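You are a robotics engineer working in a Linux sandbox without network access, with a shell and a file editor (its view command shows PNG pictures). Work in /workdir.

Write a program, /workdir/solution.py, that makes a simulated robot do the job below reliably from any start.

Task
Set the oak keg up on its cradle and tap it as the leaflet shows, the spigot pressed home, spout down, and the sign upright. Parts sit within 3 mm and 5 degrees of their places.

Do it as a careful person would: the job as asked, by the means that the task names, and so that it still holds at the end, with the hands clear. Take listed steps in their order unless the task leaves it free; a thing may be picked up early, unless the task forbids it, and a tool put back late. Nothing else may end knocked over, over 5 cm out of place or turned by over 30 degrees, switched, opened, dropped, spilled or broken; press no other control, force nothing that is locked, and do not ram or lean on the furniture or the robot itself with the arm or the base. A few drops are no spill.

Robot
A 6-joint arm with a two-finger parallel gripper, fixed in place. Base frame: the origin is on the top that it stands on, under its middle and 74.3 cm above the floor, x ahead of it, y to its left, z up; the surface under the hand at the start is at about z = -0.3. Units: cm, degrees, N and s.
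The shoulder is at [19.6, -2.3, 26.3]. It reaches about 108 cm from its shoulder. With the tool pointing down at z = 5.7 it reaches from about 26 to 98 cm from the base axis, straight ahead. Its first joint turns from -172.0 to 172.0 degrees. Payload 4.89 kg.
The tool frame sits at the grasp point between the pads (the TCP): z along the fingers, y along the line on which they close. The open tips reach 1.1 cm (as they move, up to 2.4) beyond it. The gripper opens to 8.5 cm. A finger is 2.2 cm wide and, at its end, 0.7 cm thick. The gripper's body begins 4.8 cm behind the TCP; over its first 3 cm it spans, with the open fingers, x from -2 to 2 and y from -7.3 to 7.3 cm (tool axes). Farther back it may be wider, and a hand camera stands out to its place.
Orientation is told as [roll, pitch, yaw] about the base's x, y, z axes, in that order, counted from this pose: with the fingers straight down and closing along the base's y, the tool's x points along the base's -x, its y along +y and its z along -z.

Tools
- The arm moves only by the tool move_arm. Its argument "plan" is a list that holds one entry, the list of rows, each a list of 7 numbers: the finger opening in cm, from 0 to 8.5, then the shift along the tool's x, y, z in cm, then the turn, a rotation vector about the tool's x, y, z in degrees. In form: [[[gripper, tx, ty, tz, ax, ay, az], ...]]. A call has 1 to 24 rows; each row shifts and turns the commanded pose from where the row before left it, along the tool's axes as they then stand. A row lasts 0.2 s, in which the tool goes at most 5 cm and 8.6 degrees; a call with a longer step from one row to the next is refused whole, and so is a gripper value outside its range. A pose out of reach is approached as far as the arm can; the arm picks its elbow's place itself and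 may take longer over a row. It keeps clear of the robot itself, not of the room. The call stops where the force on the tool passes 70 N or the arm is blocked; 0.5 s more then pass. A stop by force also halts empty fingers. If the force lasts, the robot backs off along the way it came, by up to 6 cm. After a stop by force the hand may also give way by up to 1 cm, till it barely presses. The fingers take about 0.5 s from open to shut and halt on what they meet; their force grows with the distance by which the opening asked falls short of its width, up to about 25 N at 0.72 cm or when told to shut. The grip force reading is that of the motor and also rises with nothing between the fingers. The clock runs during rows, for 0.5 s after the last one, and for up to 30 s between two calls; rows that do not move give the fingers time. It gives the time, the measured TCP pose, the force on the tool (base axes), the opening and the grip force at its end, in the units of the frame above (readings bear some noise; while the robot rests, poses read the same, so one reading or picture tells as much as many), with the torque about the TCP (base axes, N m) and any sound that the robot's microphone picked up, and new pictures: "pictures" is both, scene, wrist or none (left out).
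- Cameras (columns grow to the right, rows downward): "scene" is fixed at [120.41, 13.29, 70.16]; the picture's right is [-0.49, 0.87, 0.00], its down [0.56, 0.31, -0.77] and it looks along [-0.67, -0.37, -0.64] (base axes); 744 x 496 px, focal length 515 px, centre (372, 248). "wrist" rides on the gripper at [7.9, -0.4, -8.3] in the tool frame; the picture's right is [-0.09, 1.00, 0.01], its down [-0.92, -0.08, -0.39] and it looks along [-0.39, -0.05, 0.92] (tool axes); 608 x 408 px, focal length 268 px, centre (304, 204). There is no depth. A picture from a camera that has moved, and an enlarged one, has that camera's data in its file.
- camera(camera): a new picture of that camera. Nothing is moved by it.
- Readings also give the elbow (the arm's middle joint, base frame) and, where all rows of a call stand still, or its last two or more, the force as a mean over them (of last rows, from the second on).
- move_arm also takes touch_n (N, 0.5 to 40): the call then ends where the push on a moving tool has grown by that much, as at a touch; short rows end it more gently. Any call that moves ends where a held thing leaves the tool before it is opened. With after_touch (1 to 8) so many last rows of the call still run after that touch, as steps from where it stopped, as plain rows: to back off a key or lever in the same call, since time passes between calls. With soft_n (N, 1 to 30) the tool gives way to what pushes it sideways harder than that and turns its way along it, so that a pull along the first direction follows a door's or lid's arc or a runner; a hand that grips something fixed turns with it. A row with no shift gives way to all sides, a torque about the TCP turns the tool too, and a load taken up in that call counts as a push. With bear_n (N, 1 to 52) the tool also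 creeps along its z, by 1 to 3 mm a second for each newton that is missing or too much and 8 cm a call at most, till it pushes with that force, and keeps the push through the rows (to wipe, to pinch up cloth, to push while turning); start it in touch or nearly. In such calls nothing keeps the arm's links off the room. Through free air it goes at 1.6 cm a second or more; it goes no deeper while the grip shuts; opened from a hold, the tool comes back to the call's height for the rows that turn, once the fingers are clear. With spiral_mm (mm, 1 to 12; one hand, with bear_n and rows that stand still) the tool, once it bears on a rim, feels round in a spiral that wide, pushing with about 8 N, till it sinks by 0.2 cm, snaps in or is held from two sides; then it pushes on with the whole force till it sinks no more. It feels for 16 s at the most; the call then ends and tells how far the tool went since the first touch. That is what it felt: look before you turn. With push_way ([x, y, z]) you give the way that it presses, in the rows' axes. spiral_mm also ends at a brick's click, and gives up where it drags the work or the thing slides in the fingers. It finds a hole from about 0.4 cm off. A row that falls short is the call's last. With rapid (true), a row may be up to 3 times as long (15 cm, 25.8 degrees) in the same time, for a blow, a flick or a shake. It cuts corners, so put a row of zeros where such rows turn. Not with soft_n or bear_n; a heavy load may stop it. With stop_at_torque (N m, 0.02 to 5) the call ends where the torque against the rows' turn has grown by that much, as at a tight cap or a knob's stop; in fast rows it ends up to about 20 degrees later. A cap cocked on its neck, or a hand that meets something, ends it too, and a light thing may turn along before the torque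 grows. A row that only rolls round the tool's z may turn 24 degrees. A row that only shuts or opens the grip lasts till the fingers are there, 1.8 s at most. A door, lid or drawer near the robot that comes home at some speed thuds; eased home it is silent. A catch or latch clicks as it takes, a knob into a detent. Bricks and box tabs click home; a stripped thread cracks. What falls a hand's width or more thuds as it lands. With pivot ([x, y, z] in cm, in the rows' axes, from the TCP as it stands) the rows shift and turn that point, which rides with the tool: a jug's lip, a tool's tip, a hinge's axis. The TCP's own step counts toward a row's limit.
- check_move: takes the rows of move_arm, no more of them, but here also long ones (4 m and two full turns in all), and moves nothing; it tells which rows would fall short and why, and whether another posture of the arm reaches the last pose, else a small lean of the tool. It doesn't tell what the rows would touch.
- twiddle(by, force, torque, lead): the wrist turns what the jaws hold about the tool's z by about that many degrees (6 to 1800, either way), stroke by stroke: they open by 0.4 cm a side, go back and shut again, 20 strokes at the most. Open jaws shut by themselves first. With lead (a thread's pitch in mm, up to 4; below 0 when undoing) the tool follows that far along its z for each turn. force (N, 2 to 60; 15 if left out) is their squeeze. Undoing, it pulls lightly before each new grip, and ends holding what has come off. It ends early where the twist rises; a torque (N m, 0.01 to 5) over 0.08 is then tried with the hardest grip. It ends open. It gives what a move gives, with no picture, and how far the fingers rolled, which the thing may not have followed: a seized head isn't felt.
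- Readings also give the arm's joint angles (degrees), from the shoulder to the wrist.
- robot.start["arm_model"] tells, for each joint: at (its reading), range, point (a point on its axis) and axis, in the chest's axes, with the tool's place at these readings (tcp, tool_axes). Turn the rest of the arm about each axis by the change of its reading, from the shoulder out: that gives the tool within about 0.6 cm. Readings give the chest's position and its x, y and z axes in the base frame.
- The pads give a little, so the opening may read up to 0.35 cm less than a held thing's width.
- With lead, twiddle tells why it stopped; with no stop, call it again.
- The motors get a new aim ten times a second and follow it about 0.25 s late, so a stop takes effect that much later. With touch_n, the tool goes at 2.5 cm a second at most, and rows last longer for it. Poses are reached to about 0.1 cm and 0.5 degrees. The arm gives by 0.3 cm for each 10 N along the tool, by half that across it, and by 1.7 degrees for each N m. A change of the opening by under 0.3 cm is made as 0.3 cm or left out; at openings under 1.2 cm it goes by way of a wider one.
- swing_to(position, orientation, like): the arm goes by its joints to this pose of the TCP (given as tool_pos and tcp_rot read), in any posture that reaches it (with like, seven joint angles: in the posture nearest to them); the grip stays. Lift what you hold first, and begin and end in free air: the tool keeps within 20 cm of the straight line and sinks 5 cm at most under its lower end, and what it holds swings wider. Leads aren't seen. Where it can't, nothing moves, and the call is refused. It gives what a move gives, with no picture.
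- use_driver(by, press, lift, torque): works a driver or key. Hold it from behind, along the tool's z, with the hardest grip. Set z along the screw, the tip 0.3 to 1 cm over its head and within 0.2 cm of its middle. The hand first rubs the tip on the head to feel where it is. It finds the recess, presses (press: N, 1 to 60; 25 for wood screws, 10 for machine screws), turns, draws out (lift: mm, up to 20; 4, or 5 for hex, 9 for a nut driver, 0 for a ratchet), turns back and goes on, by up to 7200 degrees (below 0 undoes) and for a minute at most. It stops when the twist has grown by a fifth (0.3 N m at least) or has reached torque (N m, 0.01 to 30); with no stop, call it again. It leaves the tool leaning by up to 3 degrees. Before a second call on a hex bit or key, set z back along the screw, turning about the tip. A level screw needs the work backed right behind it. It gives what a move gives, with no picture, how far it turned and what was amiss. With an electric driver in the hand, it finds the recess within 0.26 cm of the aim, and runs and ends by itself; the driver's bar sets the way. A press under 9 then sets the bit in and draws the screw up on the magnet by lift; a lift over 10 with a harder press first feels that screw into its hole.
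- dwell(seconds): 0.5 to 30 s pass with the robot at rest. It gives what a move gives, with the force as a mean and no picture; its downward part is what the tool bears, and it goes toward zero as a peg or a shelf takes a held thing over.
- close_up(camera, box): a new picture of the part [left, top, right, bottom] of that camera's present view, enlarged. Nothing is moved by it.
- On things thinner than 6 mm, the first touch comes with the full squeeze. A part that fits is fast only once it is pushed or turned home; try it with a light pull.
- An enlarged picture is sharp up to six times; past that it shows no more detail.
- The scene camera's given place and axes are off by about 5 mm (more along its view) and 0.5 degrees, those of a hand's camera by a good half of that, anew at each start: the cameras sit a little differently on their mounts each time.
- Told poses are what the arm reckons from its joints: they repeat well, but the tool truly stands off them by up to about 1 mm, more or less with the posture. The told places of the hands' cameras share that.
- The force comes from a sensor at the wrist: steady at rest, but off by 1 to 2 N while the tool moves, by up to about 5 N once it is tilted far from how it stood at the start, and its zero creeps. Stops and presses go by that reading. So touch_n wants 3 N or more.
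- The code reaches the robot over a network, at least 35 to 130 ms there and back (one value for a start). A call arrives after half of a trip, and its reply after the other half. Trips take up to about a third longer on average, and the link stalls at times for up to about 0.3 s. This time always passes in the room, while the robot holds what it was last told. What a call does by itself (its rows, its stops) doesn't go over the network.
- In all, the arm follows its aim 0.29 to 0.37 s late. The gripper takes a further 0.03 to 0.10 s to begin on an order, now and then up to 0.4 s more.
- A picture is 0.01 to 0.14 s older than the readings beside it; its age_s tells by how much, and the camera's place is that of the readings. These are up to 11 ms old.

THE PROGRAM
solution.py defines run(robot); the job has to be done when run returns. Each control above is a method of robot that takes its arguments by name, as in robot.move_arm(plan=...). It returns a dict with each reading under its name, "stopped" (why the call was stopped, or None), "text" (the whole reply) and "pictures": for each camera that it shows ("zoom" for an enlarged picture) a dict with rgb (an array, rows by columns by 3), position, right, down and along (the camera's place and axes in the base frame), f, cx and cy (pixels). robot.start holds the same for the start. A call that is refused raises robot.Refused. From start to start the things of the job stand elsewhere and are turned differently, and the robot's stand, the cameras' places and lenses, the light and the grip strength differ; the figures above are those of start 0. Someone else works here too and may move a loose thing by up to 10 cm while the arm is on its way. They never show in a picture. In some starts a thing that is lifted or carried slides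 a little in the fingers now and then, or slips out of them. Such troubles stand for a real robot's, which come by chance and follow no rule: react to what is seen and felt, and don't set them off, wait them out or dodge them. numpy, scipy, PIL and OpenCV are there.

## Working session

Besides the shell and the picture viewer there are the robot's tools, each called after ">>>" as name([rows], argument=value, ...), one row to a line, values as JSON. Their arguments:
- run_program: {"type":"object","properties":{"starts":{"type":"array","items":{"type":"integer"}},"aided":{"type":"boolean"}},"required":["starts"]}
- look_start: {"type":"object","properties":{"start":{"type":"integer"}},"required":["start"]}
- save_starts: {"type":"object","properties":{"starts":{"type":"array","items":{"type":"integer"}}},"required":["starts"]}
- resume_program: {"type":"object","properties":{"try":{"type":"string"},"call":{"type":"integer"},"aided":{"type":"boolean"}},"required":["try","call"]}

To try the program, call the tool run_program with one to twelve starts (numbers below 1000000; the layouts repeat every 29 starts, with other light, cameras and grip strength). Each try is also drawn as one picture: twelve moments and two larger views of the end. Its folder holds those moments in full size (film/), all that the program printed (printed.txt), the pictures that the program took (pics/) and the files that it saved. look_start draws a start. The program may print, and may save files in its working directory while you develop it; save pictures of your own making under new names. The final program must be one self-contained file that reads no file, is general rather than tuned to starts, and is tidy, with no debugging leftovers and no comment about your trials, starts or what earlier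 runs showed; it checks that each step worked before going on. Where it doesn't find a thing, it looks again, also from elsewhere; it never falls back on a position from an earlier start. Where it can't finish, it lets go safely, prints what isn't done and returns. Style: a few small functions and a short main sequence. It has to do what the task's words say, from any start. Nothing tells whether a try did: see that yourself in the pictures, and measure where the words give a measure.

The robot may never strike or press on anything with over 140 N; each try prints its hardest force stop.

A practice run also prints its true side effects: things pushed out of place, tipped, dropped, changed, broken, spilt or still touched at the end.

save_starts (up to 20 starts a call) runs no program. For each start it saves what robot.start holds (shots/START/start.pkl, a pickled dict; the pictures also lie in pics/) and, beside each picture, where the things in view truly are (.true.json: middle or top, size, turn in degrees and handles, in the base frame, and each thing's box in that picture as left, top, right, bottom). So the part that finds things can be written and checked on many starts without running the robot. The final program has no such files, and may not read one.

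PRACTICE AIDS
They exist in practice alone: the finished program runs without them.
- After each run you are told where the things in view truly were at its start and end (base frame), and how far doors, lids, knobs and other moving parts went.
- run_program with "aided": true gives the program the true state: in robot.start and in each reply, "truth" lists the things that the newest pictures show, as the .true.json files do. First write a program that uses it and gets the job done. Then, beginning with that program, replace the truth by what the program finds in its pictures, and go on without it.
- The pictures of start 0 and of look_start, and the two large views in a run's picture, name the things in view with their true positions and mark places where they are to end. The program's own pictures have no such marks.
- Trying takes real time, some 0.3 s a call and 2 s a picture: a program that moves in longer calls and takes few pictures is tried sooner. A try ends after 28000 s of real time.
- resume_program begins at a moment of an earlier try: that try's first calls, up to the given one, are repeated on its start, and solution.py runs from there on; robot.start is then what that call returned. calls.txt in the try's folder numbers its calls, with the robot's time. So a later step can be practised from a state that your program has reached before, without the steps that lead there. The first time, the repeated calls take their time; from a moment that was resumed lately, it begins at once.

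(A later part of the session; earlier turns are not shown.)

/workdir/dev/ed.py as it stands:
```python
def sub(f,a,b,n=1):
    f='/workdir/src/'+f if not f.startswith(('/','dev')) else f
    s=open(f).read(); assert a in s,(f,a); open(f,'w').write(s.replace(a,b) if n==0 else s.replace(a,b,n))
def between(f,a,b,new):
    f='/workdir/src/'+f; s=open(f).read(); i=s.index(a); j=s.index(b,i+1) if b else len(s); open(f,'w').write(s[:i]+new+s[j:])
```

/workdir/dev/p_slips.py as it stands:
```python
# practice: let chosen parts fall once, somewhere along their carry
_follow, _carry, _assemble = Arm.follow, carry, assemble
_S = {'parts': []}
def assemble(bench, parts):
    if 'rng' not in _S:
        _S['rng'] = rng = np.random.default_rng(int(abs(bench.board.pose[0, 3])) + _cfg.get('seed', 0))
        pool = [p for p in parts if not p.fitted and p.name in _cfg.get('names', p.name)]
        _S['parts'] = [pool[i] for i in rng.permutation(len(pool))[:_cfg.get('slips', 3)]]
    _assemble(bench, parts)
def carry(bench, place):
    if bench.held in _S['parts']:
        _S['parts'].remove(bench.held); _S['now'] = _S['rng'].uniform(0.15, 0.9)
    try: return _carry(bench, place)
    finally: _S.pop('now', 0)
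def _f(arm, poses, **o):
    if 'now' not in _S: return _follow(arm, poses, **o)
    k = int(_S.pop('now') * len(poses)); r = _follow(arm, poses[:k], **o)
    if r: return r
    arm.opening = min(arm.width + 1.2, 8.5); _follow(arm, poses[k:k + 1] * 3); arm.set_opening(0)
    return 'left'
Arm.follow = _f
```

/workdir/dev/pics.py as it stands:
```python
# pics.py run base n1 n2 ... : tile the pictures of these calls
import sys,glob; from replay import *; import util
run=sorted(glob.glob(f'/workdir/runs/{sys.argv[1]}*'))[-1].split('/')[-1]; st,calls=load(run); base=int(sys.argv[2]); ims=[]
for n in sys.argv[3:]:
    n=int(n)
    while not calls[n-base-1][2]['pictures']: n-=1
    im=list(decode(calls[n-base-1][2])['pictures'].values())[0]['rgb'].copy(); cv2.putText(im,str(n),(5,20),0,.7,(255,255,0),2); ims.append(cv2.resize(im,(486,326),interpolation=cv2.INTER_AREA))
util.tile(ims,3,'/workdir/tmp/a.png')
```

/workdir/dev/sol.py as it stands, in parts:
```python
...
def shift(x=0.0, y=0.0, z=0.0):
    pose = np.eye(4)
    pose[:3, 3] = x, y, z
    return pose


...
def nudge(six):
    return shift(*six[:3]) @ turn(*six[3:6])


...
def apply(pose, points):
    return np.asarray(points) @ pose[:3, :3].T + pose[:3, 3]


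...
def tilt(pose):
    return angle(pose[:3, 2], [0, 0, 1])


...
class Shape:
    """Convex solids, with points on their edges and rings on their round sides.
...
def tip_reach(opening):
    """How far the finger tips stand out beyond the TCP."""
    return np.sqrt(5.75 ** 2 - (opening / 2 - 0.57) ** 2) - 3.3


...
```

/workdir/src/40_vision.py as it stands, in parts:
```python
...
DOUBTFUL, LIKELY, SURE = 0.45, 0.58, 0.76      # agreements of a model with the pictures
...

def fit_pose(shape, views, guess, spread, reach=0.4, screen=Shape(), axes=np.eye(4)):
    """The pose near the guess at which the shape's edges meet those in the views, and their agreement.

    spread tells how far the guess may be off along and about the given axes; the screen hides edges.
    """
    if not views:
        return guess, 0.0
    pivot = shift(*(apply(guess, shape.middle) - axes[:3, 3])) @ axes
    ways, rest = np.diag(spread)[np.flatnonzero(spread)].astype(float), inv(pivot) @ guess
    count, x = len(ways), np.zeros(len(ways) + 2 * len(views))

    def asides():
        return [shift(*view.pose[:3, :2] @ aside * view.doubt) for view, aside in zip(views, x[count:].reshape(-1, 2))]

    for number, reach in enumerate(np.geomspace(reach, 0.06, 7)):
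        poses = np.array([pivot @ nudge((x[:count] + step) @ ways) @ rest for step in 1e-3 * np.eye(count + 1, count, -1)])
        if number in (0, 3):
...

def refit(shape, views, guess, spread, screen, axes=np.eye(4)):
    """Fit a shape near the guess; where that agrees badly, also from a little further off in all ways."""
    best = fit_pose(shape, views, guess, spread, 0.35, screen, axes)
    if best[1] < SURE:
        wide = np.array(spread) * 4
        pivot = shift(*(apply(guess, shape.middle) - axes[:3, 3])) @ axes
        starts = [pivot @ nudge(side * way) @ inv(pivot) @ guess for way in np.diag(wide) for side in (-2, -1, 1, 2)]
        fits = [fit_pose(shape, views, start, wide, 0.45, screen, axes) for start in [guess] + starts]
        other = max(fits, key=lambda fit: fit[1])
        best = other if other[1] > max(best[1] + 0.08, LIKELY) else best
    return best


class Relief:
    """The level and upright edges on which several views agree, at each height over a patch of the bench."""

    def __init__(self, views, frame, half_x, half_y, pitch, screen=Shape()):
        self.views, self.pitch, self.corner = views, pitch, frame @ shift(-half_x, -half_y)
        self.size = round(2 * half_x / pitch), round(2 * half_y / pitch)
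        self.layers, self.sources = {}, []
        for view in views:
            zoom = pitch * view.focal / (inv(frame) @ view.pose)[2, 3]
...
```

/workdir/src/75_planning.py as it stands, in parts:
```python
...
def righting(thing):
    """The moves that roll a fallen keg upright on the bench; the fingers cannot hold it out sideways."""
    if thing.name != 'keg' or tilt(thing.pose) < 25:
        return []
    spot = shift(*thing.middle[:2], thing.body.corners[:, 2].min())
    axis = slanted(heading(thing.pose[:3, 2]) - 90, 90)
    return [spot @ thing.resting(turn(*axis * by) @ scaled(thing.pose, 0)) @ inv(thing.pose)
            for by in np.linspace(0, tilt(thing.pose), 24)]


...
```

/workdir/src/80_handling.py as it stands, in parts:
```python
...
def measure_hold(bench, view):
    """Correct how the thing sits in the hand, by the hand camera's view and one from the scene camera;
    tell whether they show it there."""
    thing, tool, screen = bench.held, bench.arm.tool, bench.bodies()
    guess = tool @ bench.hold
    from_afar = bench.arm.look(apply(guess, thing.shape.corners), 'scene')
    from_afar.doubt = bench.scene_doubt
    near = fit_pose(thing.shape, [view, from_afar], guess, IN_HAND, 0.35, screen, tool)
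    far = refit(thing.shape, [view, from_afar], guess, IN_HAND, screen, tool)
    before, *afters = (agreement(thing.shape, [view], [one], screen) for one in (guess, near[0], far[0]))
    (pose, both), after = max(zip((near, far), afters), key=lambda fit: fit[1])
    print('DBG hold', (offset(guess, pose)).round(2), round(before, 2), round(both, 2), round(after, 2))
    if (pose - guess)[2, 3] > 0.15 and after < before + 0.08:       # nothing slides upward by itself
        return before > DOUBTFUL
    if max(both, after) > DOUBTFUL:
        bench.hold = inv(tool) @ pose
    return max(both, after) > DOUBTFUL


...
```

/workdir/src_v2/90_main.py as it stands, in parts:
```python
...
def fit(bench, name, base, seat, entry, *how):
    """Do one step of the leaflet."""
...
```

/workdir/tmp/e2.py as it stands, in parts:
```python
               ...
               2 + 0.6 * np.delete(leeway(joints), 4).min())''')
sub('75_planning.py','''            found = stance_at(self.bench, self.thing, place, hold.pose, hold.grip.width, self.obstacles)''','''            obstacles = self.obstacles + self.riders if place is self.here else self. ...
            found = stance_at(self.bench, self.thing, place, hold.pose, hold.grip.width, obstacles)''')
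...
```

>>> run_program(starts=[11,12,13,15,16,17], aided=true)

```text
start 11: the program ran to its end; ended at 1209 s after 821 calls; force stops 0; side effects: none; picture: runs/034_start11/film.png
truly, at the start (base frame, cm): cradle rail middle [10.9, -68.2, 2.0], turned -73.0 degrees; cradle saddle middle [14.5, -88.8, 2.7], turned -67.0 degrees; cradle rail middle [23.2, -79.1, 2.0], turned -81.0 degrees; cradle saddle middle [35.8, -83.1, 2.7], turned 171.0 degrees; small oak keg middle [30.0, -25.1, 7.9], turned -94.0 degrees; spigot handle middle [46.6, -79.1, 2.0], turned 176.0 degrees; wooden bung middle [43.6, -14.8, 1.3], turned -43.0 degrees; vent peg middle [31.0, -93.3, 1.7], turned 26.0 degrees; copper drip dish middle [52.8, -15.3, 1.2], turned -139.0 degrees; chalk sign middle [35.7, -89.1, 3.1], turned -94.0 degrees; wooden spigot middle [41.5, -67.6, 3.1], turned -94.0 degrees; keg leaflet middle [54.5, -42.7, 12.4], turned -99.0 degrees
truly, at the end (base frame, cm): cradle rail middle [29.6, -45.7, 2.7], turned -4.0 degrees; cradle saddle middle [24.9, -49.8, 4.6], turned -94.0 degrees; cradle rail middle [29.0, -54.5, 2.7], turned -4.0 degrees; cradle saddle middle [33.7, -50.4, 4.6], turned -94.0 degrees; small oak keg middle [30.1, -25.1, 7.9], turned -94.0 degrees; spigot handle middle [46.6, -79.1, 2.0], turned 176.0 degrees; wooden bung middle [43.6, -14.8, 1.3], turned -43.0 degrees; vent peg middle [31.0, -93.3, 1.7], turned 26.0 degrees; copper drip dish middle [18.3, -49.4, 2.0], turned -176.0 degrees; chalk sign middle [35.7, -89.1, 3.1], turned -94.0 degrees; wooden spigot middle [41.5, -67.6, 3.1], turned -94.0 degrees; keg leaflet middle [54.5, -42.7, 12.4], turned -99.0 degrees
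the rail has slipped out
there is no way to the keg
real 1174 s, robot 919 s, cpu 195

start 12: the program ran to its end; ended at 1262 s after 813 calls; force stops 0; side effects: none; picture: runs/034_start12/film.png
truly, at the start (base frame, cm): cradle rail middle [32.4, -10.9, 1.6], turned -94.0 degrees; cradle saddle middle [6.1, -32.4, 2.3], turned -167.0 degrees; cradle rail middle [9.0, -52.2, 1.6], turned -164.0 degrees; cradle saddle middle [24.4, -54.6, 2.3], turned 76.0 degrees; small oak keg middle [73.5, -31.9, 7.6], turned 179.0 degrees; spigot handle middle [22.9, -21.9, 1.6], turned -112.0 degrees; wooden bung middle [72.5, -9.9, 0.9], turned -67.0 degrees; vent peg middle [20.9, -33.6, 1.3], turned -76.0 degrees; copper drip dish middle [81.7, -21.3, 0.8], turned -34.0 degrees; chalk sign middle [9.8, -40.6, 2.7], turned 179.0 degrees; wooden spigot middle [31.6, -45.4, 2.7], turned 179.0 degrees
truly, at the end (base frame, cm): cradle rail middle [44.0, -32.3, 2.4], turned 89.0 degrees; cradle saddle middle [48.5, -28.0, 4.3], turned 179.0 degrees; cradle rail middle [52.9, -32.5, 2.4], turned -91.0 degrees; cradle saddle middle [48.3, -36.9, 4.3], turned -1.0 degrees; small oak keg middle [73.5, -32.0, 7.6], turned 179.0 degrees; spigot handle middle [22.9, -21.9, 1.6], turned -112.0 degrees; wooden bung middle [72.5, -9.9, 0.9], turned -67.0 degrees; vent peg middle [20.9, -33.6, 1.3], turned -76.0 degrees; copper drip dish middle [48.7, -21.5, 1.6], turned -162.0 degrees; chalk sign middle [9.8, -40.6, 2.7], turned 179.0 degrees; wooden spigot middle [31.6, -45.4, 2.7], turned 179.0 degrees
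there is no way to the saddle
there is no way to the saddle
the keg did not sit in the hand as it should
the keg did not sit in the hand as it should
real 1258 s, robot 989 s, cpu 219

start 13: the program ran to its end; ended at 1282 s after 812 calls; force stops 0; side effects: none; picture: runs/034_start13/film.png
truly, at the start (base frame, cm): cradle rail middle [33.8, -39.5, 1.1], turned -135.0 degrees; cradle saddle middle [23.9, -21.5, 1.8], turned -155.0 degrees; cradle rail middle [59.9, -6.2, 1.1], turned -130.0 degrees; cradle saddle middle [31.7, -8.3, 1.8], turned -12.0 degrees; small oak keg middle [68.0, 18.2, 6.8], turned -141.0 degrees; spigot handle middle [20.9, -3.3, 1.2], turned 30.0 degrees; wooden bung middle [81.2, 13.6, 0.5], turned -160.0 degrees; vent peg middle [12.8, -24.4, 0.9], turned -76.0 degrees; copper drip dish middle [80.4, 32.1, 0.4], turned 94.0 degrees; chalk sign middle [25.2, -29.8, 2.2], turned -141.0 degrees; wooden spigot middle [44.6, -19.4, 2.2], turned -141.0 degrees; keg leaflet middle [67.6, -19.7, 12.5], turned -143.0 degrees
truly, at the end (base frame, cm): cradle rail middle [52.5, 4.3, 1.9], turned -51.0 degrees; cradle saddle middle [46.5, 4.9, 3.7], turned -141.0 degrees; cradle rail middle [46.0, -1.0, 1.9], turned -51.0 degrees; cradle saddle middle [51.9, -1.6, 3.7], turned 39.0 degrees; small oak keg middle [68.0, 18.2, 6.8], turned -141.0 degrees; spigot handle middle [20.9, -3.3, 1.2], turned 30.0 degrees; wooden bung middle [81.2, 13.6, 0.5], turned -160.0 degrees; copper drip dish middle [42.6, 9.9, 1.1], turned -93.0 degrees; wooden spigot middle [44.6, -19.4, 2.2], turned -141.0 degrees; keg leaflet middle [67.6, -19.7, 12.5], turned -143.0 degrees
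the keg has slipped out
real 1228 s, robot 946 s, cpu 216

start 15: the program ran to its end; ended at 1145 s after 757 calls; force stops 0; side effects: none; picture: runs/034_start15/film.png
truly, at the start (base frame, cm): cradle rail middle [62.1, -24.7, 1.8], turned 94.0 degrees; cradle saddle middle [15.6, -35.6, 2.6], turned -95.0 degrees; cradle rail middle [28.1, -20.3, 1.8], turned -104.0 degrees; cradle saddle middle [1.3, -31.3, 2.6], turned -102.0 degrees; small oak keg middle [72.6, -37.0, 7.9], turned 176.0 degrees; spigot handle middle [14.6, -47.9, 1.9], turned 44.0 degrees; wooden bung middle [69.8, -21.3, 1.1], turned 10.0 degrees; vent peg middle [42.1, -46.4, 1.5], turned -87.0 degrees; copper drip dish middle [90.7, -47.8, 1.0], turned 86.0 degrees; chalk sign middle [8.5, -42.5, 3.0], turned 176.0 degrees; wooden spigot middle [30.1, -48.4, 3.0], turned 176.0 degrees; keg leaflet middle [64.3, -62.6, 13.0], turned 173.0 degrees
truly, at the end (base frame, cm): cradle rail middle [43.0, -36.0, 2.6], turned 86.0 degrees; cradle saddle middle [47.8, -31.9, 4.6], turned 175.0 degrees; cradle rail middle [52.0, -36.7, 2.6], turned 86.0 degrees; cradle saddle middle [47.2, -40.9, 4.6], turned 176.0 degrees; small oak keg middle [72.5, -37.1, 7.9], turned 176.0 degrees; spigot handle middle [14.6, -47.9, 1.9], turned 44.0 degrees; wooden bung middle [69.8, -21.3, 1.1], turned 10.0 degrees; vent peg middle [4.4, -51.3, 1.5], turned 5.0 degrees; copper drip dish middle [48.4, -25.0, 1.8], turned 45.0 degrees; chalk sign middle [8.5, -42.5, 3.0], turned 176.0 degrees; wooden spigot middle [30.1, -48.5, 2.9], turned 176.0 degrees; keg leaflet middle [64.3, -62.6, 13.0], turned 173.0 degrees
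there is no way to put the saddle there
the fingers did not get the keg
the keg did not sit in the hand as it should
the keg did not sit in the hand as it should
real 1121 s, robot 903 s, cpu 171

start 16: the program ran to its end; ended at 1064 s after 676 calls; force stops 0; side effects: none; picture: runs/034_start16/film.png
truly, at the start (base frame, cm): cradle rail middle [35.7, 12.4, 1.0], turned 63.0 degrees; cradle saddle middle [46.3, 0.1, 1.7], turned -176.0 degrees; cradle rail middle [24.3, -23.1, 1.0], turned 51.0 degrees; cradle saddle middle [46.3, -34.2, 1.7], turned 155.0 degrees; small oak keg middle [75.0, 32.5, 6.7], turned -134.0 degrees; spigot handle middle [42.4, -21.5, 1.1], turned 103.0 degrees; wooden bung middle [99.9, 45.2, 0.3], turned -115.0 degrees; vent peg middle [61.7, 1.0, 0.7], turned 86.0 degrees; copper drip dish middle [85.5, 44.0, 0.2], turned 126.0 degrees; chalk sign middle [37.8, -19.9, 2.1], turned -134.0 degrees; wooden spigot middle [56.0, -7.3, 2.1], turned -134.0 degrees; keg leaflet middle [77.8, -4.9, 12.0], turned -133.0 degrees
truly, at the end (base frame, cm): cradle rail middle [61.2, 17.0, 1.8], turned -45.0 degrees; cradle saddle middle [55.2, 16.9, 3.6], turned 46.0 degrees; cradle rail middle [55.3, 10.9, 1.8], turned 136.0 degrees; cradle saddle middle [61.3, 10.9, 3.6], turned 46.0 degrees; small oak keg middle [75.0, 32.5, 6.7], turned -134.0 degrees; spigot handle middle [42.4, -21.5, 1.1], turned 103.0 degrees; wooden bung middle [99.9, 45.2, 0.3], turned -115.0 degrees; vent peg middle [61.7, 1.0, 0.7], turned 86.0 degrees; copper drip dish middle [50.8, 21.4, 1.0], turned -109.0 degrees; chalk sign middle [37.8, -19.9, 2.1], turned -134.0 degrees; wooden spigot middle [56.0, -7.3, 2.1], turned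 -134.0 degrees; keg leaflet middle [77.8, -4.9, 12.0], turned -133.0 degrees
real 1004 s, robot 775 s, cpu 172

start 17: the program ran to its end; ended at 948 s after 634 calls; force stops 0; side effects: none; picture: runs/034_start17/film.png
truly, at the start (base frame, cm): cradle rail middle [24.5, -86.8, 1.7], turned -84.0 degrees; cradle saddle middle [29.6, -75.6, 2.4], turned -102.0 degrees; cradle rail middle [2.4, -61.1, 1.7], turned -15.0 degrees; cradle saddle middle [49.1, -87.8, 2.4], turned 62.0 degrees; small oak keg middle [30.0, -26.5, 7.4], turned -95.0 degrees; spigot handle middle [27.4, -97.5, 1.7], turned -116.0 degrees; wooden bung middle [10.8, -47.5, 1.0], turned 111.0 degrees; vent peg middle [24.0, -72.9, 1.4], turned 134.0 degrees; copper drip dish middle [42.3, -17.7, 0.9], turned -64.0 degrees; chalk sign middle [34.8, -90.7, 2.8], turned -95.0 degrees; wooden spigot middle [40.7, -69.4, 2.8], turned -95.0 degrees; keg leaflet middle [60.0, -54.8, 12.6], turned -104.0 degrees
truly, at the end (base frame, cm): cradle rail middle [28.5, -55.7, 2.4], turned -5.0 degrees; cradle saddle middle [24.6, -51.2, 4.2], turned -95.0 degrees; cradle rail middle [29.2, -47.3, 2.4], turned -5.0 degrees; cradle saddle middle [33.1, -51.9, 4.2], turned -95.0 degrees; small oak keg middle [30.1, -26.5, 7.4], turned -95.0 degrees; spigot handle middle [27.4, -97.5, 1.7], turned -116.0 degrees; wooden bung middle [10.8, -47.5, 1.0], turned 111.0 degrees; vent peg middle [24.0, -72.9, 1.4], turned 134.0 degrees; copper drip dish middle [18.4, -50.7, 1.7], turned 129.0 degrees; chalk sign middle [34.8, -90.7, 2.8], turned -95.0 degrees; wooden spigot middle [40.7, -69.4, 2.8], turned -95.0 degrees
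the dish is not where it was
real 885 s, robot 703 s, cpu 133
```

```bash
cd /workdir && for s in 11 12 15; do echo "== $s"; W=125 ./L 034_start$s | grep -v 'register\|neighb' | grep -B5 'no way\|did not' ; done; cat runs/034*/log.txt | grep 'necks' | cut -c1-110 | head -8
```

```text
== 11
[683] neck 0.79 0.04
[692] necks [(170, 0.4), (175, 0.81), (180, 0.8)]
[692] found keg [1] 0.85 [26.84 -33.45 6.25] 67.4
[696] opening 0.7058823529411765
[696] ==== keg [26.7 -34.6 5.8] 67
[700] there is no way to the keg
== 12
[270] STOP stopped in row 2: it sank and bears again, or is held from two sides; the commanded pose is now the measured one
[270] spiral [0.19 -0.01 -0.07 -0.06 0.41 -0.42] [-0.99 0.37 6.13]
[281] seen saddle [-0.09 0.02 -0.11 0.31 -0.42 -0.1] 0.93
[281] inspected saddle [0.02 -0.01 -0.15 0.23 0.02 -0.39]
[281] ==== saddle [42.74 42.95 14.14]
[284] there is no way to the saddle
[284] ==== saddle [42.74 42.95 14.14]
[288] there is no way to the saddle
--
[631] opening 0.7058823529411765
[631] ==== keg [96.1 -24.5 5.4] 18
[636] before keg [0.01 -0.04 0.02 -0.02 -0.12 0.03] 0.94 lean 12 cost 33 5
[638] grip 3.94 3.94 [0.06 -0.65 0.45] None
[641] hold [-0.72 0.08 -0.06 0.93 4.51 3.51] 0.12 0.14 0.18
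[644] the keg did not sit in the hand as it should
--
[680] opening 0.7058823529411765
[680] ==== keg [101. -23.4 5.4] 18
[685] before keg [-0.01 -0.01 0.03 -0.1 0.05 -0.01] 0.94 lean 23 cost 44 2
[687] grip 3.78 3.94 [0.02 -0.16 0.72] None
[690] hold [-0.04 0.08 -0.05 -0.11 1.08 1.48] 0.14 0.12 0.17
[693] the keg did not sit in the hand as it should
== 15
[268] inspected rail [-0.01 0.06 -0.07 0.04 0. 0.01]
[268] ==== saddle [46.99 54.35 82.4]
[274] before saddle [-0.13 0.06 0.16 0.04 -0.08 0.08] 0.89 lean 60 cost 148 5
[276] grip 1.39 1.39 [1.19 0.04 2.89] None
[279] hold [-0.05 -0. -0.02 -0.41 0.09 0.1] 0.88 0.9 0.9
[279] there is no way to put the saddle there
--
[554] found keg [1] 0.88 [73.77 -39.65 6.3] 88.3
[557] opening 0.3109711684684548
[560] ==== keg [72.5 -39.5 6.3] 88
[565] before keg [0.08 0.12 -0.14 0.1 0.03 -0.12] 0.82 lean 52 cost 73 23
[566] grip 6.05 3.99 [-2.6 1. 0.] stopped in row 5: the force on the tool changed by as much as was asked; the commanded pose
[568] the fingers did not get the keg
--
[664] opening 0.050148986862706364
[668] ==== keg [72.6 -37.3 6.3] 22
[673] before keg [0.03 0.03 -0.02 -0.08 -0.04 0.03] 0.92 lean 22 cost 16 0
[675] grip 3.79 3.99 [-0.99 1.75 1.21] None
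[678] hold [-0.55 0.21 -0.23 1.19 3.65 1.63] 0.13 0.16 0.22
[681] the keg did not sit in the hand as it should
--
[697] seen keg [-0. 0.82 -0.02 0.2 39.8 0.35] 0.88
[697] ==== keg [72.5 -38.1 6.3] 18
[703] before keg [-0.01 -0.02 0.07 -0.07 0.19 -0.02] 0.9 lean 18 cost 16 0
[705] grip 3.84 3.99 [-2.9 0.92 2.62] None
[708] hold [0.61 -0.07 -0.36 0.07 -3.09 1.51] 0.16 0.21 0.25
[711] the keg did not sit in the hand as it should
[508] DBG   necks [(15, 0.34), (25, 0.31), (50, 0.35), (55, 0.34), (105, 0.3), (110, 0.34), (115, 0.83), (120,
[599] DBG   necks [(85, 0.57), (90, 0.85), (95, 0.75), (100, 0.47), (125, 0.35), (130, 0.36), (135, 0.36), (14
[692] DBG   necks [(170, 0.4), (175, 0.81), (180, 0.8)]
[787] DBG   necks [(110, 0.31), (205, 0.31), (210, 0.69), (215, 0.81)]
[492] DBG   necks [(285, 0.64), (290, 0.8), (295, 0.8), (300, 0.36)]
[628] DBG   necks [(100, 0.79), (105, 0.79), (110, 0.36)]
[677] DBG   necks [(165, 0.55), (170, 0.81), (175, 0.44)]
[726] DBG   necks [(120, 0.33), (125, 0.71), (130, 0.44)]
```

```bash
cd /workdir && ./P dev/calls.py 034_start12 636 645 'oak keg' | cut -c1-150; ./P dev/calls.py 034_start12 282 293 | cut -c1-200; ./P dev/calls.py 034_start11 697 704 | cut -c1-200; ./P dev/calls.py 034_start15 277 284 | cut -c1-200; cd dev && ../P pics.py 034_start12 0 636 640 641 && cp ../tmp/a.png ../tmp/b.png && ../P pics.py 034_start15 0 564 565 572 && cd .. && ./P -c "
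import cv2,numpy as np
cv2.imwrite('tmp/a.png',np.vstack([cv2.imread('tmp/b.png'),cv2.imread('tmp/a.png')]))"
```

```text
637 move_arm 10 {'touch_n': 5} [-25.  74.  19. 102.  82. -37.] [98.31, -24.0, 14.12] F [-0.2, -0.7, 0.3] w 5.97  
638 move_arm 1 {} [-25.  74.  19. 103.  82. -37.] [98.31, -23.99, 14.16] F [0.0, -0.7, 0.2] w 3.94  
639 move_arm 5 {} [-25.  74.  15.  98.  82. -37.] [98.26, -24.04, 17.28] F [0.3, -0.6, -6.5] w 3.94  
     639 small oak keg [98.8, -23.9, 9.6] yaw -167.0 tilt 90
642 move_arm 24 {'touch_n': 4} [-25.  74.  18. 102.  82. -37.] [98.34, -24.02, 14.55] F [-0.2, -0.3, -4.4] w 3.94 stopped in row 12: the force on the 
     642 small oak keg [98.8, -23.9, 6.8] yaw -167.0 tilt 90
643 move_arm 1 {} [-25.  74.  18. 102.  82. -37.] [98.35, -24.02, 14.56] F [0.0, -0.3, 0.2] w 5.5  
     643 small oak keg [102.5, -23.1, 6.7] yaw -167.0 tilt 90
644 move_arm 10 {'touch_n': 6} [-25.  70.  20.  99.  82. -38.] [97.24, -24.21, 19.47] F [0.3, -0.7, -0.4] w 5.5  
     644 small oak keg [101.4, -23.3, 6.8] yaw -167.0 tilt 90
283 move_arm 23 {} [-105.   10.  153.  168.   99. -118.] [7.23, -32.28, 7.79] F [-0.4, -0.4, -0.3] w 3.35  
284 check_move would fall short: row 1 (row 1: the arm would meet the robot's body; short by 0.9 cm and 0.0 degrees; another posture of the arm reaches the last pose)
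286 move_arm 24 {} [-105.   -1.  151.  154.   99.   33.] [7.17, -32.36, 11.95] F [-0.4, -0.4, -0.9] w 3.35  
287 move_arm 9 {} [-105.   10.  153.  168.   99.   61.] [7.23, -32.24, 7.74] F [-0.2, -0.5, -0.1] w 3.35  
288 check_move would fall short: row 1 (row 1: the arm would meet the robot's body; short by 0.9 cm and 0.0 degrees; another posture of the arm reaches the last pose)
290 move_arm 10 {} [-87.  21. 152. 180. 119.  79.] [9.25, -31.75, 6.99] F [-1.4, 0.5, -0.6] w 3.35  
698 move_arm 24 {} [-35.  38. 156. 225. 141.  37.] [30.4, -23.62, 14.11] F [-1.9, -3.5, -1.3] w 5.92  
699 move_arm 1 {} [-34.  45. 157. 232. 142.  39.] [28.99, -22.24, 12.09] F [-2.0, -3.3, -1.4] w 5.92  
700 check_move would fall short: row 1 (row 1: the arm would meet the robot's body; short by 1.3 cm and 0.0 degrees; another posture of the arm reaches the last pose)
702 move_arm 12 {} [-31.  43. 154. 219. 148.  17.] [29.51, -22.21, 11.87] F [-2.4, -3.5, -1.5] w 5.92  
277 move_arm 5 {} [-113.   40.   99.   80.  100.   -6.] [-0.06, -38.14, 7.95] F [2.1, 0.4, 1.7] w 1.39  
281 move_arm 24 {} [-86.  47.  87.  75.  82.   4.] [26.07, -42.03, 6.86] F [1.7, -0.3, 1.7] w 1.39  
283 move_arm 6 {} [-86.  47.  88.  75.  82.   4.] [26.05, -42.0, 6.9] F [1.8, -0.4, 1.6] w 1.39  
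```

View /workdir/tmp/a.png

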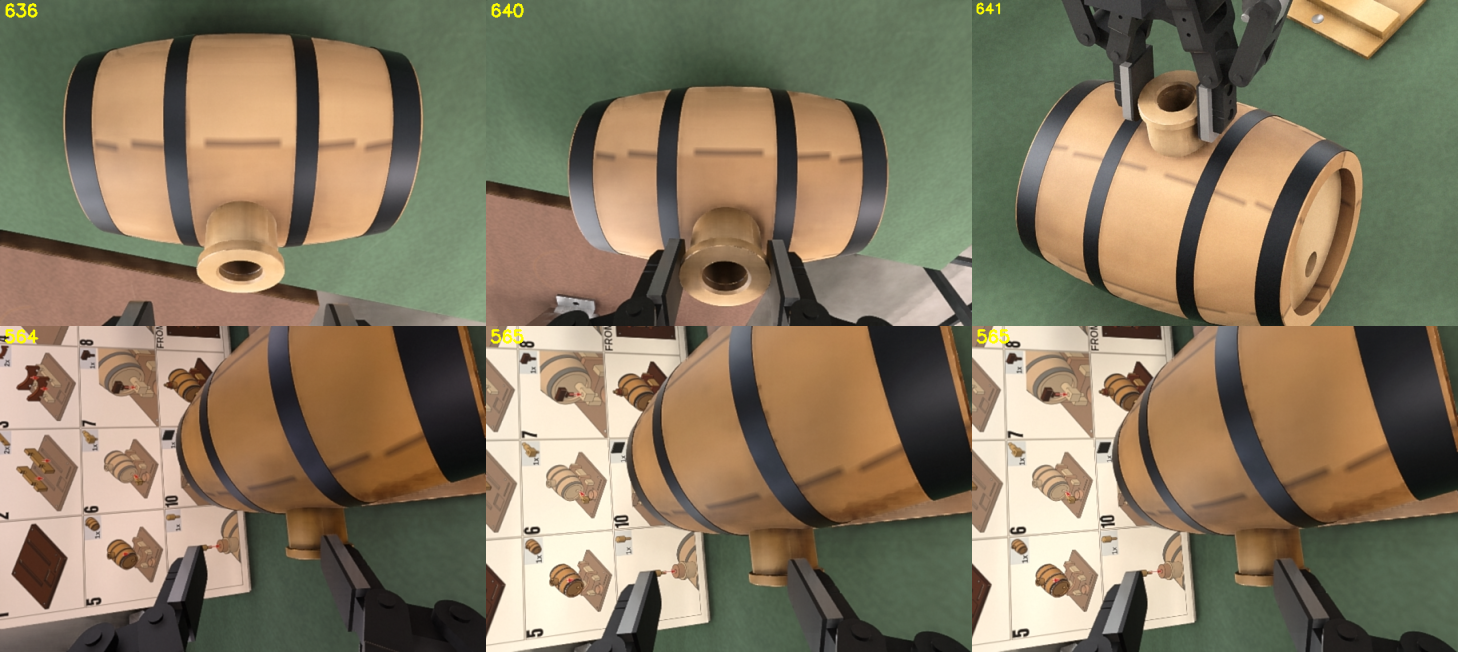

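```bash
cd /workdir && cat > tmp/e.py <<'E'
from ed import *
sub('75_planning.py',"tilt(thing.pose) < 25:","tilt(thing.pose) < 7:")
sub('40_vision.py',"screen=Shape(), axes=np.eye(4)):","screen=Shape(), pivot=None):")
sub('40_vision.py',"along and about the given axes; the screen hides edges.","along and about the pivot's axes; the screen hides edges.")
sub('40_vision.py',"""    pivot = shift(*(apply(guess, shape.middle) - axes[:3, 3])) @ axes
    ways""","""    pivot = shift(*apply(guess, shape.middle)) if pivot is None else pivot
    ways""")
between('40_vision.py',"def refit","class Relief",'''def refit(shape, views, guess, spread, screen, pivot=None):
    """Fit a shape near the guess; where that agrees badly, also from a little further off in all ways."""
    pivot = shift(*apply(guess, shape.middle)) if pivot is None else pivot
    best = fit_pose(shape, views, guess, spread, 0.35, screen, pivot)
    if best[1] < SURE:
        wide = np.array(spread) * 4
        starts = [pivot @ nudge(side * way) @ inv(pivot) @ guess for way in np.diag(wide) for side in (-2, -1, 1, 2)]
        fits = [fit_pose(shape, views, start, wide, 0.45, screen, pivot) for start in [guess] + starts]
        other = max(fits, key=lambda fit: fit[1])
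        best = other if other[1] > max(best[1] + 0.08, LIKELY) else best
    return best


''')
sub('80_handling.py',"""    guess = tool @ bench.hold
    from_afar""","""    guess, pads = tool @ bench.hold, tool @ shift(z=tip_reach(bench.arm.width) - 0.7)
    from_afar""")
sub('80_handling.py',"IN_HAND, 0.35, screen, tool)","IN_HAND, 0.35, screen, pads)")
sub('80_handling.py',"IN_HAND, screen, tool)","IN_HAND, screen, pads)")
E
./P tmp/e.py; ./build.sh; grep -n "axes=\|, tool)" src/*.py | grep fit; echo '{"most":1700,"patch":"/workdir/dev/p_slips.py","seed":5,"slips":3,"names":"rail saddle dish spigot handle bung peg sign"}' > dev/cfg.json; rm -rf runs/03[23]_* runs/0[12]*/pics
```

```text
(no output)
```

>>> run_program(starts=[4,5,6,11,12,13,15,17], aided=true)

```text
start 4: the program ran to its end; ended at 1270 s after 1024 calls; force stops 0; side effects: none; picture: runs/035_start4/film.png
truly, at the start (base frame, cm): cradle rail middle [40.2, 2.6, 1.3], turned 84.0 degrees; cradle saddle middle [27.4, -29.1, 2.0], turned -179.0 degrees; cradle rail middle [32.7, -45.9, 1.3], turned -3.0 degrees; cradle saddle middle [31.6, -13.5, 2.0], turned -175.0 degrees; small oak keg middle [78.0, -16.6, 7.0], turned -173.0 degrees; spigot handle middle [48.5, -17.0, 2.1], turned 70.0 degrees; wooden bung middle [103.6, -20.1, 0.7], turned 76.0 degrees; vent peg middle [39.8, -21.7, 1.0], turned -76.0 degrees; copper drip dish middle [90.7, -27.7, 0.6], turned -51.0 degrees; chalk sign middle [16.2, -34.5, 2.4], turned -173.0 degrees; wooden spigot middle [38.2, -35.9, 2.4], turned -173.0 degrees; keg leaflet middle [65.2, -47.2, 11.7], turned -169.0 degrees
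truly, at the end (base frame, cm): cradle rail middle [71.9, -0.3, 1.3], turned -173.0 degrees; cradle saddle middle [27.4, -29.1, 2.0], turned -179.0 degrees; cradle rail middle [57.5, -20.2, 2.1], turned -83.0 degrees; small oak keg middle [78.0, -16.6, 7.0], turned -173.0 degrees; spigot handle middle [51.1, -19.1, 1.7], turned -27.0 degrees; wooden bung middle [103.6, -20.1, 0.7], turned 76.0 degrees; copper drip dish middle [90.7, -27.7, 0.6], turned -51.0 degrees; chalk sign middle [16.2, -34.5, 2.4], turned -173.0 degrees; wooden spigot middle [38.2, -35.9, 2.4], turned -173.0 degrees
the rail has slipped out
the rail did not go in
the rail did not go in
the rail did not go in
the rail has slipped out
the rail did not go in
the rail did not go in
the rail did not go in
the rail did not go in
the rail did not go in
the rail did not go in
the rail did not go in
the rail could not be fitted
Not fitted: rail, saddle, saddle, dish, keg, spigot, handle, bung, peg, sign
real 1242 s, robot 1017 s, cpu 151

start 5: the program ran to its end; ended at 905 s after 624 calls; force stops 0; side effects: kg dish on the floor; picture: runs/035_start5/film.png
truly, at the start (base frame, cm): cradle rail middle [63.0, -9.6, 1.1], turned -125.0 degrees; cradle saddle middle [54.9, -58.7, 1.9], turned 86.0 degrees; cradle rail middle [52.8, -27.7, 1.1], turned 134.0 degrees; cradle saddle middle [30.0, -26.8, 1.9], turned -4.0 degrees; small oak keg middle [105.2, -25.5, 7.0], turned -178.0 degrees; spigot handle middle [44.8, -41.6, 1.2], turned 90.0 degrees; wooden bung middle [88.1, -4.3, 0.5], turned -31.0 degrees; vent peg middle [67.7, -36.9, 0.9], turned 44.0 degrees; copper drip dish middle [100.1, -37.7, 0.4], turned 26.0 degrees; chalk sign middle [42.1, -37.9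, 2.3], turned -178.0 degrees; wooden spigot middle [64.0, -41.3, 2.2], turned -178.0 degrees
truly, at the end (base frame, cm): cradle rail middle [84.6, -27.3, 1.9], turned -88.0 degrees; cradle saddle middle [80.1, -23.1, 3.8], turned 2.0 degrees; cradle rail middle [75.9, -27.6, 1.9], turned 92.0 degrees; cradle saddle middle [80.4, -31.8, 3.8], turned -178.0 degrees; small oak keg middle [105.2, -25.5, 7.0], turned -178.0 degrees; spigot handle middle [44.8, -41.6, 1.2], turned 90.0 degrees; wooden bung middle [88.1, -4.3, 0.5], turned -31.0 degrees; vent peg middle [67.7, -36.9, 0.9], turned 44.0 degrees; chalk sign middle [42.1, -37.9, 2.3], turned -178.0 degrees; wooden spigot middle [64.0, -41.3, 2.2], turned -178.0 degrees
the dish has slipped out
the dish was not found
Not fitted: dish, keg, spigot, handle, bung, peg, sign
real 904 s, robot 638 s, cpu 181

start 6: the program ran to its end; ended at 1383 s after 898 calls; force stops 0; side effects: none; picture: runs/035_start6/film.png
truly, at the start (base frame, cm): cradle rail middle [28.8, -29.6, 1.5], turned 176.0 degrees; cradle saddle middle [31.0, -35.0, 2.2], turned 5.0 degrees; cradle rail middle [25.7, -42.9, 1.5], turned 21.0 degrees; cradle saddle middle [31.2, -60.7, 2.2], turned -72.0 degrees; small oak keg middle [33.3, 9.9, 7.2], turned -89.0 degrees; spigot handle middle [44.3, -53.5, 2.0], turned -83.0 degrees; wooden bung middle [41.9, 30.7, 0.8], turned -157.0 degrees; vent peg middle [49.8, -44.6, 1.2], turned 150.0 degrees; copper drip dish middle [25.0, 29.1, 0.7], turned -110.0 degrees; chalk sign middle [37.7, -21.1, 3.7], turned -175.0 degrees; wooden spigot middle [48.2, -31.7, 2.6], turned -89.0 degrees; keg leaflet middle [63.6, -11.8, 12.0], turned -95.0 degrees
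truly, at the end (base frame, cm): cradle rail middle [34.7, -10.8, 2.2], turned 1.0 degrees; cradle saddle middle [30.4, -15.2, 4.1], turned 91.0 degrees; cradle rail middle [34.8, -19.4, 2.2], turned 1.0 degrees; cradle saddle middle [39.1, -15.1, 4.1], turned 91.0 degrees; small oak keg middle [34.8, -15.2, 11.0], turned -89.0 degrees; spigot handle middle [24.0, -15.4, 8.9], turned 91.0 degrees; wooden bung middle [34.8, -15.1, 18.2], turned 103.0 degrees; vent peg middle [34.8, -15.1, 19.6], turned -139.0 degrees; copper drip dish middle [24.1, -15.4, 1.5], turned 105.0 degrees; chalk sign middle [22.6, -21.8, 2.9], turned 91.0 degrees; wooden spigot middle [26.2, -15.3, 6.7], turned -89.0 degrees; keg leaflet middle [63.6, -11.8, 12.0], turned -95.0 degrees
the rail has slipped out
the dish has slipped out
the handle has slid too far in the fingers
the bung has slipped out
The keg is set up and tapped.
real 1474 s, robot 1177 s, cpu 217

start 11: the program ran to its end; ended at 1029 s after 712 calls; force stops 0; side effects: none; picture: runs/035_start11/film.png
truly, at the start (base frame, cm): cradle rail middle [10.9, -68.2, 2.0], turned -73.0 degrees; cradle saddle middle [14.5, -88.8, 2.7], turned -67.0 degrees; cradle rail middle [23.2, -79.1, 2.0], turned -81.0 degrees; cradle saddle middle [35.8, -83.1, 2.7], turned 171.0 degrees; small oak keg middle [30.0, -25.1, 7.9], turned -94.0 degrees; spigot handle middle [46.6, -79.1, 2.0], turned 176.0 degrees; wooden bung middle [43.6, -14.8, 1.3], turned -43.0 degrees; vent peg middle [31.0, -93.3, 1.7], turned 26.0 degrees; copper drip dish middle [52.8, -15.3, 1.2], turned -139.0 degrees; chalk sign middle [35.7, -89.1, 3.1], turned -94.0 degrees; wooden spigot middle [41.5, -67.6, 3.1], turned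 -94.0 degrees; keg leaflet middle [54.5, -42.7, 12.4], turned -99.0 degrees
truly, at the end (base frame, cm): cradle rail middle [29.8, -45.7, 2.7], turned -4.0 degrees; cradle saddle middle [33.9, -50.4, 4.6], turned -94.0 degrees; cradle rail middle [29.1, -54.5, 2.7], turned -4.0 degrees; cradle saddle middle [25.0, -49.9, 4.6], turned -94.0 degrees; small oak keg middle [29.5, -50.1, 11.8], turned -94.0 degrees; spigot handle middle [18.5, -49.5, 9.6], turned 86.0 degrees; wooden bung middle [29.4, -50.2, 19.2], turned 48.0 degrees; vent peg middle [42.3, -47.7, 0.7], turned 10.0 degrees; copper drip dish middle [18.3, -49.4, 2.0], turned 149.0 degrees; chalk sign middle [35.7, -89.1, 3.1], turned -94.0 degrees; wooden spigot middle [20.7, -49.6, 7.3], turned -94.0 degrees; keg leaflet middle [54.5, -42.7, 12.4], turned -99.0 degrees
the rail has slipped out
the dish has slipped out
the spigot has slipped out
the peg has slipped out
no grip takes the peg to its place
Not fitted: peg, sign
real 1091 s, robot 888 s, cpu 140

start 12: the program ran to its end; ended at 1176 s after 812 calls; force stops 0; side effects: none; picture: runs/035_start12/film.png
truly, at the start (base frame, cm): cradle rail middle [32.4, -10.9, 1.6], turned -94.0 degrees; cradle saddle middle [6.1, -32.4, 2.3], turned -167.0 degrees; cradle rail middle [9.0, -52.2, 1.6], turned -164.0 degrees; cradle saddle middle [24.4, -54.6, 2.3], turned 76.0 degrees; small oak keg middle [73.5, -31.9, 7.6], turned 179.0 degrees; spigot handle middle [22.9, -21.9, 1.6], turned -112.0 degrees; wooden bung middle [72.5, -9.9, 0.9], turned -67.0 degrees; vent peg middle [20.9, -33.6, 1.3], turned -76.0 degrees; copper drip dish middle [81.7, -21.3, 0.8], turned -34.0 degrees; chalk sign middle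 [9.8, -40.6, 2.7], turned 179.0 degrees; wooden spigot middle [31.6, -45.4, 2.7], turned 179.0 degrees
truly, at the end (base frame, cm): cradle rail middle [44.1, -32.4, 2.4], turned 89.0 degrees; cradle saddle middle [48.5, -37.0, 4.3], turned 179.0 degrees; cradle rail middle [53.0, -32.6, 2.4], turned -91.0 degrees; cradle saddle middle [48.7, -28.0, 4.3], turned -1.0 degrees; small oak keg middle [48.6, -32.5, 11.5], turned 179.0 degrees; spigot handle middle [48.8, -21.4, 9.3], turned -1.0 degrees; wooden bung middle [48.5, -32.5, 18.9], turned 12.0 degrees; vent peg middle [48.6, -32.5, 20.3], turned -64.0 degrees; copper drip dish middle [48.8, -21.5, 1.6], turned 110.0 degrees; chalk sign middle [42.1, -19.7, 3.1], turned -1.0 degrees; wooden spigot middle [48.8, -23.6, 7.0], turned 179.0 degrees
there is no way to the saddle
there is no way to the saddle
the saddle has slipped out
the dish has slipped out
the bung has slipped out
The keg is set up and tapped.
real 1245 s, robot 1013 s, cpu 158

start 13: the simulator could not run this start; take another

start 15: the program ran to its end; ended at 1140 s after 784 calls; force stops 0; side effects: none; picture: runs/035_start15/film.png
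truly, at the start (base frame, cm): cradle rail middle [62.1, -24.7, 1.8], turned 94.0 degrees; cradle saddle middle [15.6, -35.6, 2.6], turned -95.0 degrees; cradle rail middle [28.1, -20.3, 1.8], turned -104.0 degrees; cradle saddle middle [1.3, -31.3, 2.6], turned -102.0 degrees; small oak keg middle [72.6, -37.0, 7.9], turned 176.0 degrees; spigot handle middle [14.6, -47.9, 1.9], turned 44.0 degrees; wooden bung middle [69.8, -21.3, 1.1], turned 10.0 degrees; vent peg middle [42.1, -46.4, 1.5], turned -87.0 degrees; copper drip dish middle [90.7, -47.8, 1.0], turned 86.0 degrees; chalk sign middle [8.5, -42.5, 3.0], turned 176.0 degrees; wooden spigot middle [30.1, -48.4, 3.0], turned 176.0 degrees; keg leaflet middle [64.3, -62.6, 13.0], turned 173.0 degrees
truly, at the end (base frame, cm): cradle rail middle [43.1, -36.0, 2.6], turned 86.0 degrees; cradle saddle middle [48.0, -31.9, 4.6], turned 176.0 degrees; cradle rail middle [52.0, -36.7, 2.6], turned 86.0 degrees; cradle saddle middle [47.3, -40.9, 4.6], turned 176.0 degrees; small oak keg middle [47.6, -36.5, 11.8], turned 176.0 degrees; spigot handle middle [48.4, -25.3, 9.6], turned 176.0 degrees; wooden bung middle [47.7, -36.5, 19.4], turned -178.0 degrees; vent peg middle [47.7, -36.6, 20.8], turned -63.0 degrees; copper drip dish middle [48.4, -25.0, 1.8], turned 92.0 degrees; chalk sign middle [41.8, -23.1, 3.4], turned -5.0 degrees; wooden spigot middle [48.3, -27.5, 7.3], turned 176.0 degrees
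there is no way to put the saddle there
the dish has slipped out
the handle has slipped out
The keg is set up and tapped.
real 1172 s, robot 965 s, cpu 134

start 17: the program ran to its end; ended at 846 s after 551 calls; force stops 0; side effects: none; picture: runs/035_start17/film.png
truly, at the start (base frame, cm): cradle rail middle [24.5, -86.8, 1.7], turned -84.0 degrees; cradle saddle middle [29.6, -75.6, 2.4], turned -102.0 degrees; cradle rail middle [2.4, -61.1, 1.7], turned -15.0 degrees; cradle saddle middle [49.1, -87.8, 2.4], turned 62.0 degrees; small oak keg middle [30.0, -26.5, 7.4], turned -95.0 degrees; spigot handle middle [27.4, -97.5, 1.7], turned -116.0 degrees; wooden bung middle [10.8, -47.5, 1.0], turned 111.0 degrees; vent peg middle [24.0, -72.9, 1.4], turned 134.0 degrees; copper drip dish middle [42.3, -17.7, 0.9], turned -64.0 degrees; chalk sign middle [34.8, -90.7, 2.8], turned -95.0 degrees; wooden spigot middle [40.7, -69.4, 2.8], turned -95.0 degrees; keg leaflet middle [60.0, -54.8, 12.6], turned -104.0 degrees
truly, at the end (base frame, cm): cradle rail middle [28.5, -55.7, 2.4], turned -5.0 degrees; cradle saddle middle [33.0, -51.9, 4.3], turned -95.0 degrees; cradle rail middle [29.2, -47.3, 2.4], turned 175.0 degrees; cradle saddle middle [24.6, -51.2, 4.2], turned -95.0 degrees; small oak keg middle [28.8, -51.5, 11.1], turned -95.0 degrees; spigot handle middle [13.5, -62.4, 0.6], turned -120.0 degrees; wooden bung middle [11.1, -42.2, 1.0], turned 109.0 degrees; vent peg middle [24.0, -72.9, 1.4], turned 134.0 degrees; copper drip dish middle [18.4, -50.7, 1.7], turned 17.0 degrees; chalk sign middle [34.8, -90.7, 2.8], turned -95.0 degrees; wooden spigot middle [20.4, -50.8, 6.8], turned -95.0 degrees
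the rail has slipped out
the handle has slipped out
the bung is not where it was
no grip takes the handle to its place
Not fitted: handle, bung, peg, sign
real 833 s, robot 637 s, cpu 132
```

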